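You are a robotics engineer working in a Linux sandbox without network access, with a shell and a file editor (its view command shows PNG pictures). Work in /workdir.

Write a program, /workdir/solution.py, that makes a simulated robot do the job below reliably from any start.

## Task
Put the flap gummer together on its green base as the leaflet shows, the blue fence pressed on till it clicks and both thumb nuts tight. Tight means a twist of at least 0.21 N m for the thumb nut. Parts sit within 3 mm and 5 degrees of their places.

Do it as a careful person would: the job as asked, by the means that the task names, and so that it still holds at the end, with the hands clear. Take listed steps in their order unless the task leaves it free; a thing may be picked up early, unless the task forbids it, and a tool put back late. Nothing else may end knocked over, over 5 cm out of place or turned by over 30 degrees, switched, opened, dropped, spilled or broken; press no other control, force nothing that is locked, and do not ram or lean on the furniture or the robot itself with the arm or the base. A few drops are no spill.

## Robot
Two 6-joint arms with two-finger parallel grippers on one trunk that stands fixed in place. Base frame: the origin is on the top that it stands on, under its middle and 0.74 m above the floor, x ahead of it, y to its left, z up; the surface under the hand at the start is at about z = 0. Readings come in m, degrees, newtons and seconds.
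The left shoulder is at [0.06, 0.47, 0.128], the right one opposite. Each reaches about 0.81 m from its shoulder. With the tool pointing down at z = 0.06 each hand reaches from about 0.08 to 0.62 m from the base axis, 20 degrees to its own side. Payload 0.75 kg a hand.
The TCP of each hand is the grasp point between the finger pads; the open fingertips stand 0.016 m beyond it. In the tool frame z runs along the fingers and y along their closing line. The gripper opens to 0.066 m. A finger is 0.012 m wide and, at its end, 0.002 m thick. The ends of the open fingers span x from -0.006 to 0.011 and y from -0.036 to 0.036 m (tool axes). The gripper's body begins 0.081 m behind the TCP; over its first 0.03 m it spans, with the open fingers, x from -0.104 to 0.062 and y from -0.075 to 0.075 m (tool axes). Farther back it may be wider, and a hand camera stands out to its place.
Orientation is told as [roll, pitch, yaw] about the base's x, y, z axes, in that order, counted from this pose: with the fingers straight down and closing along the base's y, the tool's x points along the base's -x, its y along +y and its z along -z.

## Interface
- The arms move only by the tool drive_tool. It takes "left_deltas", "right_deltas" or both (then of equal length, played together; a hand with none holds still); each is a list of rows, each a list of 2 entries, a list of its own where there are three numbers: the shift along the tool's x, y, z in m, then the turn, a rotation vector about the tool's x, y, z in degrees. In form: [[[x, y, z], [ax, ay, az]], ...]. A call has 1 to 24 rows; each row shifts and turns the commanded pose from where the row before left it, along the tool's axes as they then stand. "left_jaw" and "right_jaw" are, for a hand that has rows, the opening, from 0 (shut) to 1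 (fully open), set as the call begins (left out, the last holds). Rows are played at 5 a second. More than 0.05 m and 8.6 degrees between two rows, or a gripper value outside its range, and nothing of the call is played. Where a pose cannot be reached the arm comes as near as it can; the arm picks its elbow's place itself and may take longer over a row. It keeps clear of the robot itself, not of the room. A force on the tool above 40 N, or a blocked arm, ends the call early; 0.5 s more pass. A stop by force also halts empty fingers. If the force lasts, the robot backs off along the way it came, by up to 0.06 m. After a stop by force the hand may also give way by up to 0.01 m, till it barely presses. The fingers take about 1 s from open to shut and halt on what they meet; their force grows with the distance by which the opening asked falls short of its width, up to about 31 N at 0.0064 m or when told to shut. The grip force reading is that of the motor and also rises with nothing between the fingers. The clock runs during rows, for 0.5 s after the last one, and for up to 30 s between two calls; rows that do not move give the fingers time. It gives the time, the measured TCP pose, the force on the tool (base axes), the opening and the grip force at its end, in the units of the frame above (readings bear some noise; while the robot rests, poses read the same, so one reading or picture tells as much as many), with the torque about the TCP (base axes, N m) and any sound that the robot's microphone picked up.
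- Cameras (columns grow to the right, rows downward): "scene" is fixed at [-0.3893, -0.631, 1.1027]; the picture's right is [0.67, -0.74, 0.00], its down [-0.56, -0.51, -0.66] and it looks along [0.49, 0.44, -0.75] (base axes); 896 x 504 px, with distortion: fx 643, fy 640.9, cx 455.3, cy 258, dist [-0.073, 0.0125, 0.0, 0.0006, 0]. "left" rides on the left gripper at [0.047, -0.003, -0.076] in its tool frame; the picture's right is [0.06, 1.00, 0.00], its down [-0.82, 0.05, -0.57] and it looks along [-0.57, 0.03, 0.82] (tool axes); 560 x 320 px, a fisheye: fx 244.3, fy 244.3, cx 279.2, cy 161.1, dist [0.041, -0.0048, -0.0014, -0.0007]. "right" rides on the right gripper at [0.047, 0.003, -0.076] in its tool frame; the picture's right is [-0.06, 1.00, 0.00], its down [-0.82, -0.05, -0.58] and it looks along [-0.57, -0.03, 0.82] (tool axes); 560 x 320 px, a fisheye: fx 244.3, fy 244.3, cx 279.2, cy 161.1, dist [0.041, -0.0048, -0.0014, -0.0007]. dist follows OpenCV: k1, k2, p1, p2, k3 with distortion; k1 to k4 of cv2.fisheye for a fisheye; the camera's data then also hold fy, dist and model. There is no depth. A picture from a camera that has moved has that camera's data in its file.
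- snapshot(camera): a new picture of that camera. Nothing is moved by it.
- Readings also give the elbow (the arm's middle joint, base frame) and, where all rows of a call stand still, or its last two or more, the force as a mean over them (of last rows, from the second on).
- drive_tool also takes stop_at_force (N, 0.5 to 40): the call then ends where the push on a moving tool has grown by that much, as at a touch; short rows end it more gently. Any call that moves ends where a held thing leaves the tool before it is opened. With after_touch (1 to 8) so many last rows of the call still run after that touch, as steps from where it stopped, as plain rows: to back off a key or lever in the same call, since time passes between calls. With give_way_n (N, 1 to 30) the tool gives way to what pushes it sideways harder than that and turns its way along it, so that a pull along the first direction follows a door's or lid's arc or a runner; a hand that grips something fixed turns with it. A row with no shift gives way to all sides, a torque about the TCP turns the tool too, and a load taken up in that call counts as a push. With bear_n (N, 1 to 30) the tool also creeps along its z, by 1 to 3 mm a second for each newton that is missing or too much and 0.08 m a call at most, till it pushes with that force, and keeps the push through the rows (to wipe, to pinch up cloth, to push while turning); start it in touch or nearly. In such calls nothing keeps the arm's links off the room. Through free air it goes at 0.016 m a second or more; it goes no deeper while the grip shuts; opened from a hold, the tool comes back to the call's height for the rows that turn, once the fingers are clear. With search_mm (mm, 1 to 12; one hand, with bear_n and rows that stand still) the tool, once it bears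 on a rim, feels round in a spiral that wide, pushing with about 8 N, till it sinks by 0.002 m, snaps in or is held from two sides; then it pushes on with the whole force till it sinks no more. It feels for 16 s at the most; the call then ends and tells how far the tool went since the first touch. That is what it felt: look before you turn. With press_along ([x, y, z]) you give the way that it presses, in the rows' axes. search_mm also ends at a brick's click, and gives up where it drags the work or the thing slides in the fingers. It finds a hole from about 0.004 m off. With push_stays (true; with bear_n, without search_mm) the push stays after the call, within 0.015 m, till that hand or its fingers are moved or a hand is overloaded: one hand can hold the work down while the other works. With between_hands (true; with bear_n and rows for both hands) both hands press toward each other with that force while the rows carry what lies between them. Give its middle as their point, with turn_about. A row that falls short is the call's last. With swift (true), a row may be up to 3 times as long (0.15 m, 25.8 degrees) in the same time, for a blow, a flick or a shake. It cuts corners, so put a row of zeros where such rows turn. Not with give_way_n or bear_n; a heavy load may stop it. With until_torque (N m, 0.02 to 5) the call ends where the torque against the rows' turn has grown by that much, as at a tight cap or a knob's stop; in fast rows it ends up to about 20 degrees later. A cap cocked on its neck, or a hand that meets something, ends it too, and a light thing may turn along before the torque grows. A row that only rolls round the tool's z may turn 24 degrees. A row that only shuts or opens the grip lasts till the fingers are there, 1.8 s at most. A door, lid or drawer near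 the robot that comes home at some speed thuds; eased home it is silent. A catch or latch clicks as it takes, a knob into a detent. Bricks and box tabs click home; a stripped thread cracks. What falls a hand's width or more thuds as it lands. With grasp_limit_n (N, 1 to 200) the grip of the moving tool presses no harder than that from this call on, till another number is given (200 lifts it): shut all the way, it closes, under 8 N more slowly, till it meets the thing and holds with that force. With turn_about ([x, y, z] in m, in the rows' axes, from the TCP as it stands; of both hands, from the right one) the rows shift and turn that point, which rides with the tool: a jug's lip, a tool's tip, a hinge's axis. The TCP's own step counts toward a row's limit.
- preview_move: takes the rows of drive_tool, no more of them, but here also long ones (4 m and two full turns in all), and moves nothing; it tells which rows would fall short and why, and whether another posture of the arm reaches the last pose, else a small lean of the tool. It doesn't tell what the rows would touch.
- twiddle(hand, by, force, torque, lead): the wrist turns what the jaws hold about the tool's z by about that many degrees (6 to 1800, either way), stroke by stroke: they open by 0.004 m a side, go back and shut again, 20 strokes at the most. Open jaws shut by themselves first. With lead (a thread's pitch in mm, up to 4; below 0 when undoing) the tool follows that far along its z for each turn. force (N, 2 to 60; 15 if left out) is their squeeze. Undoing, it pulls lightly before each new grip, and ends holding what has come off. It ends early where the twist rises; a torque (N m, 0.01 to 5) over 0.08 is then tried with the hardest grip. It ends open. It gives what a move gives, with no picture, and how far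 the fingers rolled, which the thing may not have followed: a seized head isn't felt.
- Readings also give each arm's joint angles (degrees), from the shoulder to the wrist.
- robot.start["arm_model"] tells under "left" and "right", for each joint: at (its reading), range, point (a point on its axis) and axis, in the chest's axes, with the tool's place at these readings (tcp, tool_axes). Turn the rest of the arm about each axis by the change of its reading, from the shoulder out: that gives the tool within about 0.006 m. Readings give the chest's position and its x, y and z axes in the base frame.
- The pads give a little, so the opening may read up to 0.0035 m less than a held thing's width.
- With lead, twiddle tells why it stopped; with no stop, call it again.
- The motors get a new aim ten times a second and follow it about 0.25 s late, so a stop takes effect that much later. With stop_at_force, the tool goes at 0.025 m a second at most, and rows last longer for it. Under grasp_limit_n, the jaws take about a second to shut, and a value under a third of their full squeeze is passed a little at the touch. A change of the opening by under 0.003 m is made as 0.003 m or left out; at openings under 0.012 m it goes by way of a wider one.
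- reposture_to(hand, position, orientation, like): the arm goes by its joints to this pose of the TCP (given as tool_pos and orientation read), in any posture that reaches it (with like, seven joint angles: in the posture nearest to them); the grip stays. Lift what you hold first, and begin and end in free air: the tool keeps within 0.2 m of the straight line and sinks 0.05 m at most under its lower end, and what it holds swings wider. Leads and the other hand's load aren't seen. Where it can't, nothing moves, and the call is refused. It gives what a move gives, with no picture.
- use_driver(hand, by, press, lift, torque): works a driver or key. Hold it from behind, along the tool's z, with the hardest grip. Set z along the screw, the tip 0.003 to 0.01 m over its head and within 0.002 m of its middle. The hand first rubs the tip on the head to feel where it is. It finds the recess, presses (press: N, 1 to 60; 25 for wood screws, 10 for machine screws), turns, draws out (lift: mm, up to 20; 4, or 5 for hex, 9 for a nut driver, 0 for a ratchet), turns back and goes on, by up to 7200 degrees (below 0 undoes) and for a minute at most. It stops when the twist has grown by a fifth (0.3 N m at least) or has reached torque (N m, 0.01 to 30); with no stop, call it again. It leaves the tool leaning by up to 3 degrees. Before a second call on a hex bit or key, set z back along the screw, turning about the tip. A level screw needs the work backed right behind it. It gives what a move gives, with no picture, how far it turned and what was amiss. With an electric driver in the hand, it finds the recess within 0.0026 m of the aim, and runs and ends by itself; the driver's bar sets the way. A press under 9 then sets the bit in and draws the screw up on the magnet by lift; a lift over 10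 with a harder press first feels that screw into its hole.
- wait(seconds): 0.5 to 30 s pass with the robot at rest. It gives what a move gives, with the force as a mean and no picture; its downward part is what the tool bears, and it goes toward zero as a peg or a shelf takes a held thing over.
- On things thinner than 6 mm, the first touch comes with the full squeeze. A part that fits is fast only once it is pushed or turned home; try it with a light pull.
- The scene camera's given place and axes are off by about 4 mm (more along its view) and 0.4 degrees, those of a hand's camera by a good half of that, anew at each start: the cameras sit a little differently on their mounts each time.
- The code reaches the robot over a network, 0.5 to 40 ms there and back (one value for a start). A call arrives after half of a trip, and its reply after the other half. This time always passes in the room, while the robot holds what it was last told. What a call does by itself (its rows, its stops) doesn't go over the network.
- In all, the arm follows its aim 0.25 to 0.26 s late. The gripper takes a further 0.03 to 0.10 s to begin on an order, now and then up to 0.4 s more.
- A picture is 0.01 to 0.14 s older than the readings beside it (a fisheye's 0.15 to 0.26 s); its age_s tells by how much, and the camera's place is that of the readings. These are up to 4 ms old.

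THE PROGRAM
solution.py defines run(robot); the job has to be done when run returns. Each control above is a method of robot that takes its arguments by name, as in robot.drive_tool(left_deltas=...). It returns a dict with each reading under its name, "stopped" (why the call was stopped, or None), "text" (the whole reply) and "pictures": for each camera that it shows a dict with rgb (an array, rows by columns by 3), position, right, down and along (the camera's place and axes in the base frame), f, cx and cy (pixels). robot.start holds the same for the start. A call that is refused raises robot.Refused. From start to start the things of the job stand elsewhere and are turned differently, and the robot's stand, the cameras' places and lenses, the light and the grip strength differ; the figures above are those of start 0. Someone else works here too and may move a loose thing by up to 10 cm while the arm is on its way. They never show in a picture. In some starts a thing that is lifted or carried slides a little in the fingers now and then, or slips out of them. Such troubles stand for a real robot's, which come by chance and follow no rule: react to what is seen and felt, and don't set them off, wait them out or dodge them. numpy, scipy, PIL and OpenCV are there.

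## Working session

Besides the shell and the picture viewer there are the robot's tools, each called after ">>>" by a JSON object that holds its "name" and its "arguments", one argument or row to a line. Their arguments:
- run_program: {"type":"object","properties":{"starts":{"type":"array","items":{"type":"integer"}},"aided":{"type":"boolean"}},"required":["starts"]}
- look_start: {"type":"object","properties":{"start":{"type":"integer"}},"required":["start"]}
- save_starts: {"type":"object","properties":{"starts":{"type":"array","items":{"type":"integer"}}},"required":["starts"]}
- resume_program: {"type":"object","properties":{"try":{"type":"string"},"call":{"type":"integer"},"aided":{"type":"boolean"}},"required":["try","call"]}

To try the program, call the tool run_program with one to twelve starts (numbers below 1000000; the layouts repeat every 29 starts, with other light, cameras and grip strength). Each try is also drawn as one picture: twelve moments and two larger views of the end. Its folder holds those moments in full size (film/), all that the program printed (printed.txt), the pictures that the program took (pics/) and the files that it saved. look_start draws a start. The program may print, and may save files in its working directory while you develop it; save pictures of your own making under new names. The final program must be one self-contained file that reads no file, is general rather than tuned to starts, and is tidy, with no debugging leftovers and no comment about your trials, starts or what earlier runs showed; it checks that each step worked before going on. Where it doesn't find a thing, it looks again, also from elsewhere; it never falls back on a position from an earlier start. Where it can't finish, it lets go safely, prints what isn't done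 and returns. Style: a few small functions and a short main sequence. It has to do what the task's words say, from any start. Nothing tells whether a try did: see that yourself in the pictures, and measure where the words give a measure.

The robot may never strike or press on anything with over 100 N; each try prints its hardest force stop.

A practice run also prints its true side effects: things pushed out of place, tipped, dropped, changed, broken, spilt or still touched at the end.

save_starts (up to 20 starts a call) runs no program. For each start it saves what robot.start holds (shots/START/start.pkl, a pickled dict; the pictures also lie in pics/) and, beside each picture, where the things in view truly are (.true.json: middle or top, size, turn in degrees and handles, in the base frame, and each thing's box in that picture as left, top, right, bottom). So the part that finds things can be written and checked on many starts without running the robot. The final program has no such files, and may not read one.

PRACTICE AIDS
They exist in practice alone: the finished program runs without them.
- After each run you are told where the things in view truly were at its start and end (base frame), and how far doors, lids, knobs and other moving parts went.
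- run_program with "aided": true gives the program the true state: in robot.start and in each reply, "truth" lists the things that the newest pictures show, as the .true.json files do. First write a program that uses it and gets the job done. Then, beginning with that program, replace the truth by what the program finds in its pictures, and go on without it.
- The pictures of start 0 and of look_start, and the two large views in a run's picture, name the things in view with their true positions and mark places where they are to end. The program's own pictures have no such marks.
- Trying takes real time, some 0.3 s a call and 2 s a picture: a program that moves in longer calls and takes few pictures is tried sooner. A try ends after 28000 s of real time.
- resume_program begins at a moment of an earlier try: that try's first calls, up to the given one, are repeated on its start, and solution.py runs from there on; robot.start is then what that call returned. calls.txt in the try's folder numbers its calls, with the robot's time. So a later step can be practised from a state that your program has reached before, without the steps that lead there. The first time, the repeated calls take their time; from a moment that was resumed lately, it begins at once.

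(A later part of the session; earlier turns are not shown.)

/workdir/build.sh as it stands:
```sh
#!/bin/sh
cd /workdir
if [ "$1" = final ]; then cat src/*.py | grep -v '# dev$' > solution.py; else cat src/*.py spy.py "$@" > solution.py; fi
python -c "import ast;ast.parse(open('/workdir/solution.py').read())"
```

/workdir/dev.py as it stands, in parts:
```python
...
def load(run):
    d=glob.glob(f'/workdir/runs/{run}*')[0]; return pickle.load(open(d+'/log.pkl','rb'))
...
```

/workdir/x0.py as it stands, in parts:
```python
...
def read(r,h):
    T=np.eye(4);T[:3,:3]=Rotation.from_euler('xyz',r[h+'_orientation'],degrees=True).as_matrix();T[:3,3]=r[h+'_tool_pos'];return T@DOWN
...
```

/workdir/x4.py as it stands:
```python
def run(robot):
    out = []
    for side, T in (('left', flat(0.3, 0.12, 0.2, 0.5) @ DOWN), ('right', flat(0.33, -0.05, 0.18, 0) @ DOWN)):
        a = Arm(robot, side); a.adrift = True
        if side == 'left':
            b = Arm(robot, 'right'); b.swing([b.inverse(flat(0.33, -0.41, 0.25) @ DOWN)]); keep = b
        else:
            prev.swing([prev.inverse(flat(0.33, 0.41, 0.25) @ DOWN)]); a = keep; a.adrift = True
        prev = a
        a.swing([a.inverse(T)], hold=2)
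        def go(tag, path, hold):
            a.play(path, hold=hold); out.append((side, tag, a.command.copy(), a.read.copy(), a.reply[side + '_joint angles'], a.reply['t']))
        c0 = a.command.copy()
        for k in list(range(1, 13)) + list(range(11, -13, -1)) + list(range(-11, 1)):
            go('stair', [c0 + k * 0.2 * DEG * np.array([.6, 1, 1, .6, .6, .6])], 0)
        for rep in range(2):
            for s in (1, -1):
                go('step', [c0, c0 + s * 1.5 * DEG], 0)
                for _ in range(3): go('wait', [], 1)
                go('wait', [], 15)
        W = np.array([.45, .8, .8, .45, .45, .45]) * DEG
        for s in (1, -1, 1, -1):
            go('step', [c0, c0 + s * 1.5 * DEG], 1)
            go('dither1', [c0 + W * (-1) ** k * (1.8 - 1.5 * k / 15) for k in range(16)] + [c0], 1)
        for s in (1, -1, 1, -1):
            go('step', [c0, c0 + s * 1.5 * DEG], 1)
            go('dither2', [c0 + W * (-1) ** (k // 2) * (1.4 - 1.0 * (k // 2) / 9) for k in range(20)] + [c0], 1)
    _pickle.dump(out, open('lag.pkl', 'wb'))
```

>>> {"name": "run_program", "arguments": {
  "starts": [4],
  "aided": true
}}

```text
start 4: the program crashed; ended at 190 s after 162 calls; force stops 0; side effects: none; picture: runs/014_start4/film.png
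truly, at the start (base frame, m): paste pan middle [0.168, 0.154, 0.011], turned -122.0 degrees; bearing block middle [0.159, 0.03, 0.018], turned -80.0 degrees; bearing block middle [0.423, -0.238, 0.018], turned -36.0 degrees; bearing block middle [0.158, -0.244, 0.018], turned -114.0 degrees; bearing block middle [0.326, -0.251, 0.018], turned 12.0 degrees; gumming roller middle [0.341, 0.365, 0.023], turned 3.0 degrees; rubber roller middle [0.296, 0.23, 0.018], turned -164.0 degrees; feed board middle [0.144, 0.307, 0.01], turned -94.0 degrees; delivery board middle [0.498, 0.371, 0.005], turned 92.0 degrees; bearing cap middle [0.48, 0.138, 0.008], turned -162.0 degrees; bearing cap middle [0.584, -0.195, 0.008], turned 55.0 degrees; tie bar middle [0.423, 0.059, 0.005], turned 97.0 degrees; paper fence middle [0.267, -0.233, 0.008], turned -32.0 degrees; thumb nut middle [0.085, -0.23, 0.008], turned -149.0 degrees; thumb nut middle [0.471, -0.116, 0.008], turned 63.0 degrees; roller rest middle [0.282, 0.335, 0.018], turned -90.0 degrees
truly, at the end (base frame, m): paste pan middle [0.168, 0.154, 0.011], turned -122.0 degrees; bearing block middle [0.159, 0.03, 0.018], turned -80.0 degrees; bearing block middle [0.423, -0.238, 0.018], turned -36.0 degrees; bearing block middle [0.158, -0.244, 0.018], turned -114.0 degrees; bearing block middle [0.326, -0.251, 0.018], turned 12.0 degrees; gumming roller middle [0.341, 0.365, 0.023], turned 3.0 degrees; rubber roller middle [0.296, 0.23, 0.018], turned -164.0 degrees; feed board middle [0.144, 0.307, 0.01], turned -94.0 degrees; delivery board middle [0.498, 0.371, 0.005], turned 92.0 degrees; bearing cap middle [0.48, 0.138, 0.008], turned -162.0 degrees; bearing cap middle [0.584, -0.195, 0.008], turned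 55.0 degrees; tie bar middle [0.423, 0.059, 0.005], turned 97.0 degrees; paper fence middle [0.267, -0.233, 0.008], turned -32.0 degrees; thumb nut middle [0.085, -0.23, 0.008], turned -149.0 degrees; thumb nut middle [0.471, -0.116, 0.008], turned 63.0 degrees; roller rest middle [0.282, 0.335, 0.018], turned -90.0 degrees
Traceback (most recent call last):
  File "solution.py", line 1547, in run
    go('dither1', [c0 + W * (-1) ** k * (1.8 - 1.5 * k / 15) for k in range(16)] + [c0], 1)
    ~~^^^^^^^^^^^^^^^^^^^^^^^^^^^^^^^^^^^^^^^^^^^^^^^^^^^^^^^^^^^^^^^^^^^^^^^^^^^^^^^^^^^^^
  File "solution.py", line 1535, in go
    a.play(path, hold=hold); out.append((side, tag, a.command.copy(), a.read.copy(), a.reply[side + '_joint angles'], a.reply['t']))
    ~~~~~~^^^^^^^^^^^^^^^^^
  File "solution.py", line 746, in play
    self.take(self.robot.drive_tool(**{self.side + '_deltas': rows[first:first + 24]}, **options))
              ~~~~~~~~~~~~~~~~~~~~~^^^^^^^^^^^^^^^^^^^^^^^^^^^^^^^^^^^^^^^^^^^^^^^^^^^^^^^^^^^^^^
Refused: row 1 steps farther than a row can; nothing moved
```

```bash
cd /workdir && cat > t.py <<'EOF'
import pickle,numpy as np,glob
np.set_printoptions(precision=2,suppress=True,linewidth=250,formatter={'float':lambda x:'%6.2f'%x})
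D=np.pi/180
L=pickle.load(open(sorted(glob.glob('runs/*/lag.pkl'))[-1],'rb'))
prev=None
for i,(side,tag,c,r,j,t) in enumerate(L):
    if side=='left' or tag!='stair': print(side[0],tag,'%.1f'%t,'dread',(r-prev)/D if prev is not None else '','lag',(c-r)/D)
    prev=r
EOF
python t.py
```

```text
Traceback (most recent call last):
  File "/workdir/t.py", line 4, in <module>
    L=pickle.load(open(sorted(glob.glob('runs/*/lag.pkl'))[-1],'rb'))
                       ~~~~~~~~~~~~~~~~~~~~~~~~~~~~~~~~~~~^^^^
IndexError: list index out of range
```

```bash
cd /workdir && sed -i "s/go('dither1', \[c0 + W/go('dither1', [c0] + [c0 + W/; s/go('dither2', \[c0 + W/go('dither2', [c0] + [c0 + W/; s/(1.8 - 1.5 \* k \/ 15)/(1.6 - 1.3 * k \/ 15)/" x4.py && python - <<'EOF'
p='/workdir/x4.py'; s=open(p).read()
s=s.replace("a.reply['t']))\n","a.reply['t'])); _pickle.dump(out, open('lag.pkl', 'wb'))\n")
open(p,'w').write(s)
EOF
./build.sh x4.py
```

```text
(no output)
```

>>> {"name": "run_program", "arguments": {
  "starts": [4],
  "aided": true
}}

```text
start 4: the program ran to its end; ended at 233 s after 174 calls; force stops 0; side effects: none; picture: runs/015_start4/film.png
truly, at the start (base frame, m): paste pan middle [0.168, 0.154, 0.011], turned -122.0 degrees; bearing block middle [0.159, 0.03, 0.018], turned -80.0 degrees; bearing block middle [0.423, -0.238, 0.018], turned -36.0 degrees; bearing block middle [0.158, -0.244, 0.018], turned -114.0 degrees; bearing block middle [0.326, -0.251, 0.018], turned 12.0 degrees; gumming roller middle [0.341, 0.365, 0.023], turned 3.0 degrees; rubber roller middle [0.296, 0.23, 0.018], turned -164.0 degrees; feed board middle [0.144, 0.307, 0.01], turned -94.0 degrees; delivery board middle [0.498, 0.371, 0.005], turned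 92.0 degrees; bearing cap middle [0.48, 0.138, 0.008], turned -162.0 degrees; bearing cap middle [0.584, -0.195, 0.008], turned 55.0 degrees; tie bar middle [0.423, 0.059, 0.005], turned 97.0 degrees; paper fence middle [0.267, -0.233, 0.008], turned -32.0 degrees; thumb nut middle [0.085, -0.23, 0.008], turned -149.0 degrees; thumb nut middle [0.471, -0.116, 0.008], turned 63.0 degrees; roller rest middle [0.282, 0.335, 0.018], turned -90.0 degrees
truly, at the end (base frame, m): paste pan middle [0.168, 0.154, 0.011], turned -122.0 degrees; bearing block middle [0.159, 0.03, 0.018], turned -80.0 degrees; bearing block middle [0.423, -0.238, 0.018], turned -36.0 degrees; bearing block middle [0.158, -0.244, 0.018], turned -114.0 degrees; bearing block middle [0.326, -0.251, 0.018], turned 12.0 degrees; gumming roller middle [0.341, 0.365, 0.023], turned 3.0 degrees; rubber roller middle [0.296, 0.23, 0.018], turned -164.0 degrees; feed board middle [0.144, 0.307, 0.01], turned -94.0 degrees; delivery board middle [0.498, 0.371, 0.005], turned 92.0 degrees; bearing cap middle [0.48, 0.138, 0.008], turned -162.0 degrees; bearing cap middle [0.584, -0.195, 0.008], turned 55.0 degrees; tie bar middle [0.423, 0.059, 0.005], turned 97.0 degrees; paper fence middle [0.267, -0.233, 0.008], turned -32.0 degrees; thumb nut middle [0.085, -0.23, 0.008], turned -149.0 degrees; thumb nut middle [0.471, -0.116, 0.008], turned 63.0 degrees; roller rest middle [0.282, 0.335, 0.018], turned -90.0 degrees
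```

```bash
cd /workdir && python t.py
```

```text
l stair 5.9 dread  lag [  0.01  -0.15  -0.31   0.01   0.29  -0.10]
l stair 6.7 dread [  0.03   0.14   0.30  -0.06  -0.04   0.03] lag [  0.10  -0.09  -0.41   0.19   0.44  -0.01]
l stair 7.4 dread [ -0.03   0.39  -0.06   0.48   0.43   0.04] lag [  0.26  -0.28  -0.15  -0.17   0.14   0.08]
l stair 8.2 dread [  0.16   0.13   0.19  -0.08  -0.11   0.06] lag [  0.22  -0.21  -0.14   0.03   0.36   0.13]
l stair 8.9 dread [  0.10   0.38   0.05   0.07   0.26  -0.00] lag [  0.24  -0.39   0.00   0.07   0.22   0.26]
l stair 9.6 dread [  0.25   0.08   0.43  -0.03   0.10   0.05] lag [  0.11  -0.27  -0.23   0.23   0.24   0.32]
l stair 10.4 dread [  0.00   0.42   0.04   0.41   0.50   0.07] lag [  0.22  -0.48  -0.07  -0.07  -0.14   0.38]
l stair 11.1 dread [  0.01   0.21   0.27  -0.03   0.13   0.01] lag [  0.33  -0.49  -0.14   0.09  -0.15   0.48]
l stair 12.0 dread [  0.24   0.10   0.37   0.08  -0.18   0.43] lag [  0.21  -0.40  -0.31   0.13   0.15   0.17]
l stair 12.7 dread [  0.07   0.03   0.22   0.13  -0.07   0.05] lag [  0.26  -0.22  -0.33   0.12   0.33   0.24]
l stair 13.5 dread [  0.19   0.20  -0.01  -0.03   0.22   0.20] lag [  0.19  -0.22  -0.12   0.28   0.23   0.16]
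l stair 14.2 dread [  0.08   0.30   0.10   0.38   0.15   0.03] lag [  0.23  -0.33  -0.02   0.02   0.20   0.25]
l stair 15.0 dread [  0.06   0.00   0.09  -0.26   0.24  -0.00] lag [  0.05  -0.53  -0.32   0.17  -0.15   0.13]
l stair 15.7 dread [ -0.01   0.04  -0.05  -0.02  -0.18  -0.01] lag [ -0.07  -0.77  -0.46   0.07  -0.09   0.02]
l stair 16.5 dread [ -0.02  -0.03   0.02  -0.00   0.01  -0.02] lag [ -0.16  -0.94  -0.68  -0.05  -0.22  -0.08]
l stair 17.2 dread [  0.00  -0.03  -0.01  -0.02  -0.16   0.01] lag [ -0.29  -1.12  -0.87  -0.14  -0.18  -0.21]
l stair 18.0 dread [ -0.06   0.07  -0.13  -0.25  -0.31  -0.03] lag [ -0.35  -1.38  -0.94  -0.01   0.01  -0.30]
l stair 18.7 dread [ -0.31  -0.01  -0.51   0.04   0.21  -0.21] lag [ -0.16  -1.57  -0.63  -0.17  -0.32  -0.21]
l stair 19.4 dread [ -0.01  -0.01  -0.13  -0.26  -0.33   0.02] lag [ -0.28  -1.76  -0.70  -0.04  -0.11  -0.35]
l stair 20.2 dread [ -0.03  -0.29  -0.06  -0.08  -0.34  -0.02] lag [ -0.37  -1.67  -0.84  -0.08   0.11  -0.45]
l stair 20.9 dread [ -0.22  -0.13  -0.25  -0.17  -0.10  -0.20] lag [ -0.27  -1.74  -0.78  -0.02   0.09  -0.36]
l stair 21.7 dread [ -0.10  -0.12  -0.14  -0.02   0.16  -0.10] lag [ -0.29  -1.82  -0.84  -0.12  -0.19  -0.38]
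l stair 22.4 dread [ -0.23  -0.27  -0.32  -0.11  -0.30  -0.12] lag [ -0.18  -1.75  -0.72  -0.14  -0.01  -0.38]
l stair 23.2 dread [  0.01  -0.08   0.02  -0.21  -0.02   0.03] lag [ -0.31  -1.87  -0.94  -0.05  -0.11  -0.52]
l stair 23.9 dread [ -0.13  -0.11  -0.32  -0.16  -0.06  -0.12] lag [ -0.29  -1.96  -0.81  -0.01  -0.17  -0.52]
l stair 24.7 dread [ -0.04  -0.29  -0.19  -0.19  -0.20  -0.43] lag [ -0.38  -1.87  -0.82   0.06  -0.09  -0.21]
l stair 25.4 dread [ -0.15  -0.30  -0.23  -0.06  -0.07  -0.05] lag [ -0.35  -1.77  -0.79  -0.00  -0.15  -0.29]
l stair 26.2 dread [ -0.11  -0.15  -0.06  -0.14  -0.18  -0.01] lag [ -0.36  -1.82  -0.93   0.02  -0.08  -0.40]
l stair 26.9 dread [ -0.16  -0.24  -0.16  -0.04  -0.00  -0.06] lag [ -0.32  -1.78  -0.98  -0.06  -0.20  -0.46]
l stair 27.7 dread [ -0.18  -0.06  -0.32  -0.05  -0.12  -0.08] lag [ -0.26  -1.92  -0.86  -0.14  -0.20  -0.50]
l stair 28.4 dread [ -0.13  -0.33  -0.04  -0.04  -0.13  -0.53] lag [ -0.25  -1.79  -1.02  -0.21  -0.19  -0.09]
l stair 29.2 dread [ -0.29  -0.26  -0.15   0.04  -0.30  -0.20] lag [ -0.08  -1.73  -1.07  -0.37  -0.01  -0.01]
l stair 29.9 dread [  0.04  -0.25  -0.16  -0.55  -0.14   0.05] lag [ -0.24  -1.68  -1.11   0.05   0.01  -0.18]
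l stair 30.7 dread [ -0.10  -0.15  -0.29   0.06  -0.06  -0.01] lag [ -0.26  -1.72  -1.02  -0.13  -0.04  -0.29]
l stair 31.4 dread [ -0.05  -0.19  -0.26  -0.05  -0.16  -0.06] lag [ -0.33  -1.74  -0.96  -0.20  -0.01  -0.35]
l stair 32.2 dread [ -0.31  -0.29  -0.07  -0.04  -0.24  -0.21] lag [ -0.14  -1.65  -1.09  -0.28   0.12  -0.26]
l stair 32.9 dread [ -0.02  -0.03  -0.09  -0.10   0.13  -0.02] lag [ -0.00  -1.42  -0.81  -0.06   0.11  -0.12]
l stair 33.6 dread [  0.01   0.01  -0.05   0.01   0.15   0.01] lag [  0.11  -1.22  -0.55   0.05   0.09  -0.00]
l stair 34.4 dread [  0.00  -0.04   0.06   0.21   0.16   0.00] lag [  0.23  -0.99  -0.41  -0.05   0.05   0.11]
l stair 35.1 dread [  0.10  -0.02   0.33  -0.00  -0.31   0.01] lag [  0.25  -0.77  -0.55   0.07   0.48   0.22]
l stair 35.9 dread [  0.07   0.04  -0.02   0.13   0.36  -0.03] lag [  0.30  -0.61  -0.33   0.06   0.23   0.38]
l stair 36.6 dread [  0.21  -0.02   0.08   0.11   0.03   0.01] lag [  0.21  -0.39  -0.21   0.08   0.32   0.49]
l stair 37.4 dread [  0.10   0.08   0.12   0.33   0.38   0.50] lag [  0.23  -0.27  -0.13  -0.13   0.06   0.11]
l stair 38.1 dread [  0.12   0.21   0.12   0.04   0.17   0.03] lag [  0.22  -0.28  -0.04  -0.06   0.01   0.20]
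l stair 38.9 dread [  0.12   0.19   0.29  -0.06   0.02   0.12] lag [  0.22  -0.28  -0.14   0.12   0.11   0.20]
l stair 39.6 dread [  0.13   0.15   0.40   0.04  -0.05   0.13] lag [  0.21  -0.23  -0.33   0.20   0.28   0.19]
l stair 40.4 dread [  0.06   0.23   0.11   0.35   0.23   0.05] lag [  0.27  -0.26  -0.24  -0.03   0.17   0.26]
l stair 41.1 dread [  0.12   0.24   0.06   0.04   0.10   0.02] lag [  0.27  -0.30  -0.10   0.05   0.19   0.36]
l step 42.1 dread [  1.61   1.40   1.51   1.45   1.45   1.60] lag [  0.16  -0.21  -0.11   0.10   0.24   0.26]
l wait 42.8 dread [ -0.01   0.03   0.05   0.03   0.12   0.09] lag [  0.17  -0.23  -0.16   0.06   0.12   0.17]
l wait 43.6 dread [ -0.02   0.11  -0.08   0.01   0.07  -0.02] lag [  0.19  -0.34  -0.08   0.05   0.06   0.19]
l wait 44.3 dread [  0.05  -0.01   0.03  -0.09  -0.01   0.06] lag [  0.14  -0.34  -0.11   0.15   0.07   0.13]
l wait 47.9 dread [ -0.00   0.01   0.11   0.01  -0.02  -0.01] lag [  0.15  -0.35  -0.22   0.14   0.09   0.14]
l step 48.8 dread [ -2.69  -1.65  -2.23  -2.57  -2.70  -2.65] lag [ -0.17  -1.69  -0.99  -0.30  -0.21  -0.22]
l wait 49.5 dread [  0.00  -0.03  -0.07  -0.01  -0.10  -0.10] lag [ -0.17  -1.67  -0.91  -0.29  -0.11  -0.12]
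l wait 50.3 dread [ -0.01   0.02  -0.08   0.00   0.06  -0.01] lag [ -0.16  -1.68  -0.84  -0.29  -0.17  -0.11]
l wait 51.0 dread [ -0.01   0.02  -0.06   0.00   0.04  -0.01] lag [ -0.16  -1.70  -0.77  -0.29  -0.22  -0.10]
l wait 54.6 dread [ -0.04  -0.07  -0.11  -0.02  -0.02   0.06] lag [ -0.12  -1.63  -0.67  -0.27  -0.20  -0.16]
l step 55.5 dread [  2.69   1.78   2.18   2.54   2.74   2.47] lag [  0.19  -0.41   0.15   0.19   0.07   0.38]
l wait 56.3 dread [  0.02   0.05   0.14   0.03   0.01   0.12] lag [  0.17  -0.45   0.02   0.16   0.05   0.26]
l wait 57.0 dread [  0.00   0.06  -0.04   0.01   0.08   0.00] lag [  0.17  -0.51   0.06   0.15  -0.03   0.26]
l wait 57.8 dread [  0.01  -0.01   0.06   0.00  -0.04   0.01] lag [  0.16  -0.50  -0.00   0.15   0.02   0.25]
l wait 61.3 dread [  0.00  -0.01   0.12   0.01  -0.01   0.00] lag [  0.16  -0.49  -0.12   0.13   0.02   0.25]
l step 62.3 dread [ -2.66  -1.80  -1.89  -2.57  -3.10  -2.62] lag [ -0.18  -1.68  -1.23  -0.29   0.12  -0.13]
l wait 63.0 dread [ -0.03  -0.03  -0.27  -0.11   0.11  -0.03] lag [ -0.15  -1.65  -0.95  -0.18   0.01  -0.10]
l wait 63.8 dread [ -0.01   0.02  -0.06   0.00   0.04  -0.01] lag [ -0.14  -1.67  -0.89  -0.18  -0.03  -0.09]
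l wait 64.5 dread [  0.01  -0.04   0.01  -0.01  -0.06   0.01] lag [ -0.15  -1.62  -0.90  -0.17   0.03  -0.10]
l wait 68.1 dread [ -0.02  -0.07  -0.11  -0.01   0.08  -0.02] lag [ -0.13  -1.55  -0.79  -0.17  -0.05  -0.08]
l step 69.2 dread [  2.70   1.49   2.60   2.64   2.59   2.67] lag [  0.17  -0.05  -0.40   0.19   0.36   0.25]
l dither1 73.6 dread [ -1.44  -0.76  -1.15  -1.23  -1.27  -1.14] lag [  0.10  -0.79  -0.74  -0.08   0.13  -0.11]
l step 74.7 dread [ -1.23  -0.67  -1.24  -1.48  -1.08  -1.18] lag [ -0.17  -1.62  -1.00  -0.10  -0.29  -0.43]
l dither1 79.1 dread [  1.26   0.90   1.09   1.40   1.31   0.93] lag [  0.07  -1.02  -0.60   0.00  -0.10   0.15]
l step 80.2 dread [  1.26   0.86   1.08   1.56   1.51   1.13] lag [  0.31  -0.37  -0.18  -0.05  -0.11   0.52]
l dither1 84.6 dread [ -1.31  -1.02  -0.92  -1.46  -1.61  -1.00] lag [  0.12  -0.85  -0.75  -0.09  -0.00   0.01]
l step 85.7 dread [ -1.32  -0.95  -1.07  -1.43  -1.58  -1.07] lag [ -0.06  -1.40  -1.19  -0.16   0.08  -0.41]
l dither1 90.1 dread [  1.36   1.03   1.09   1.42   1.38   1.12] lag [  0.08  -0.92  -0.78  -0.08   0.20  -0.03]
l step 91.2 dread [  1.33   0.81   1.00   1.35   1.56   1.12] lag [  0.25  -0.24  -0.28   0.07   0.14   0.35]
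l dither2 96.4 dread [ -1.29  -0.89  -0.85  -1.33  -1.43  -1.18] lag [  0.04  -0.85  -0.93  -0.10   0.08   0.03]
l step 97.5 dread [ -1.54  -0.78  -1.30  -1.21  -1.34  -1.30] lag [  0.08  -1.57  -1.13  -0.39  -0.09  -0.17]
l dither2 102.7 dread [  1.36   0.69   1.05   1.27   1.28   1.22] lag [  0.21  -0.75  -0.68  -0.16   0.13   0.11]
l step 103.8 dread [  1.40   0.84   1.18   1.32   1.25   1.09] lag [  0.31  -0.09  -0.35   0.02   0.38   0.52]
l dither2 109.0 dread [ -1.29  -0.82  -1.01  -1.52  -1.42  -0.96] lag [  0.10  -0.77  -0.84   0.04   0.30  -0.02]
l step 110.1 dread [ -1.28  -0.82  -0.95  -1.17  -1.25  -1.24] lag [ -0.12  -1.45  -1.39  -0.29   0.05  -0.27]
l dither2 115.3 dread [  1.28   0.86   0.74   1.07   1.33   1.35] lag [  0.11  -0.82  -0.62   0.14   0.21  -0.12]
r step 159.0 dread [  1.50   1.65   1.38   1.74   1.43   1.46] lag [  0.26  -0.53  -0.35  -0.03   0.24   0.48]
r wait 159.7 dread [  0.01   0.09   0.11  -0.07   0.11  -0.01] lag [  0.25  -0.62  -0.46   0.04   0.14   0.49]
r wait 160.5 dread [  0.00   0.00   0.02  -0.00  -0.02  -0.00] lag [  0.25  -0.62  -0.47   0.04   0.16   0.49]
r wait 161.2 dread [  0.02   0.01  -0.01   0.00   0.01   0.02] lag [  0.24  -0.63  -0.46   0.04   0.15   0.47]
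r wait 164.8 dread [ -0.02   0.06  -0.01   0.08   0.01  -0.02] lag [  0.25  -0.69  -0.45  -0.04   0.14   0.49]
r step 165.7 dread [ -2.73  -1.57  -2.61  -2.71  -2.47  -2.14] lag [ -0.01  -2.12  -0.83  -0.33  -0.39  -0.37]
r wait 166.5 dread [ -0.03  -0.16  -0.01  -0.08  -0.25  -0.14] lag [  0.02  -1.96  -0.82  -0.25  -0.14  -0.23]
r wait 167.2 dread [  0.03  -0.05   0.04  -0.08  -0.05   0.03] lag [ -0.01  -1.91  -0.87  -0.17  -0.09  -0.26]
r wait 168.0 dread [ -0.03  -0.06   0.04   0.06  -0.07  -0.03] lag [  0.02  -1.86  -0.90  -0.22  -0.02  -0.23]
r wait 171.5 dread [ -0.01  -0.04  -0.14  -0.03   0.04  -0.02] lag [  0.03  -1.82  -0.76  -0.19  -0.06  -0.21]
r step 172.4 dread [  2.98   1.54   2.36   2.59   2.72   2.23] lag [  0.05  -0.36  -0.12   0.22   0.22   0.56]
r wait 173.2 dread [  0.02   0.04   0.05   0.04   0.04   0.11] lag [  0.03  -0.40  -0.17   0.17   0.18   0.44]
r wait 173.9 dread [  0.01  -0.01   0.06   0.00  -0.05   0.01] lag [  0.02  -0.39  -0.23   0.17   0.23   0.43]
r wait 174.7 dread [  0.00  -0.04   0.10   0.00  -0.06   0.00] lag [  0.02  -0.35  -0.33   0.17   0.29   0.43]
r wait 178.2 dread [ -0.02   0.04   0.11   0.03  -0.01  -0.03] lag [  0.04  -0.39  -0.44   0.14   0.30   0.46]
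r step 179.2 dread [ -2.85  -1.29  -2.68  -2.56  -2.35  -2.08] lag [ -0.11  -2.10  -0.76  -0.30  -0.35  -0.46]
r wait 179.9 dread [  0.02   0.03  -0.20  -0.03   0.03   0.02] lag [ -0.13  -2.13  -0.56  -0.27  -0.38  -0.48]
r wait 180.7 dread [ -0.00   0.04  -0.13  -0.00   0.09  -0.00] lag [ -0.13  -2.17  -0.43  -0.27  -0.47  -0.48]
r wait 181.4 dread [ -0.00  -0.14   0.23  -0.03  -0.23  -0.00] lag [ -0.12  -2.03  -0.66  -0.24  -0.23  -0.47]
r wait 185.0 dread [  0.02   0.02  -0.32  -0.03   0.16   0.01] lag [ -0.14  -2.05  -0.34  -0.21  -0.39  -0.48]
r step 186.1 dread [  2.67   1.52   2.76   2.77   2.65   2.11] lag [  0.19  -0.58  -0.10   0.02  -0.04   0.41]
r dither1 190.5 dread [ -1.27  -0.68  -0.97  -1.42  -1.65  -1.13] lag [ -0.04  -1.40  -0.64  -0.06   0.11   0.04]
r step 191.8 dread [ -1.64  -0.95  -1.05  -1.22  -1.44  -1.51] lag [  0.11  -1.94  -1.08  -0.34   0.05   0.05]
r dither1 196.2 dread [  1.58   0.88   0.96   1.09   1.05   1.24] lag [  0.03  -1.32  -0.55   0.07   0.50   0.30]
r step 197.3 dread [  1.22   0.58   1.17   1.52   1.75   1.19] lag [  0.31  -0.40  -0.21   0.05   0.25   0.61]
r dither1 201.9 dread [ -1.32  -0.40  -1.34  -1.42  -1.34  -0.89] lag [  0.12  -1.49  -0.37  -0.03   0.09  -0.00]
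r step 203.1 dread [ -1.26  -0.80  -1.45  -1.40  -0.94  -1.14] lag [ -0.12  -2.20  -0.42  -0.13  -0.47  -0.36]
r dither1 207.5 dread [  1.32   0.77   1.03   1.20   1.51   0.79] lag [  0.06  -1.46   0.05   0.17  -0.48   0.35]
r step 208.6 dread [  1.35   0.72   1.24   1.71   1.06   1.34] lag [  0.21  -0.69   0.31  -0.04  -0.04   0.51]
r dither2 213.8 dread [ -1.37  -0.83  -0.59  -1.68  -1.46  -1.16] lag [  0.08  -1.35  -0.60   0.13  -0.08   0.17]
r step 214.9 dread [ -1.20  -0.58  -1.59  -1.28  -1.19  -1.07] lag [ -0.22  -2.27  -0.51  -0.08  -0.39  -0.27]
r dither2 220.1 dread [  1.10   0.69   1.09   1.44   0.97   1.18] lag [  0.18  -1.46  -0.10  -0.02   0.14   0.05]
r step 221.2 dread [  1.33   0.44   1.78   1.53   1.27   1.20] lag [  0.35  -0.40  -0.39  -0.06   0.38   0.35]
r dither2 226.3 dread [ -1.33  -0.43  -1.76  -1.53  -1.31  -1.29] lag [  0.17  -1.47  -0.13  -0.02   0.19   0.14]
r step 227.5 dread [ -1.40  -0.93  -0.82  -1.16  -1.06  -1.27] lag [  0.07  -2.04  -0.81  -0.36  -0.26  -0.08]
r dither2 232.6 dread [  1.42   0.85   1.01   1.11   1.03   1.39] lag [  0.15  -1.39  -0.32   0.03   0.22   0.03]
```

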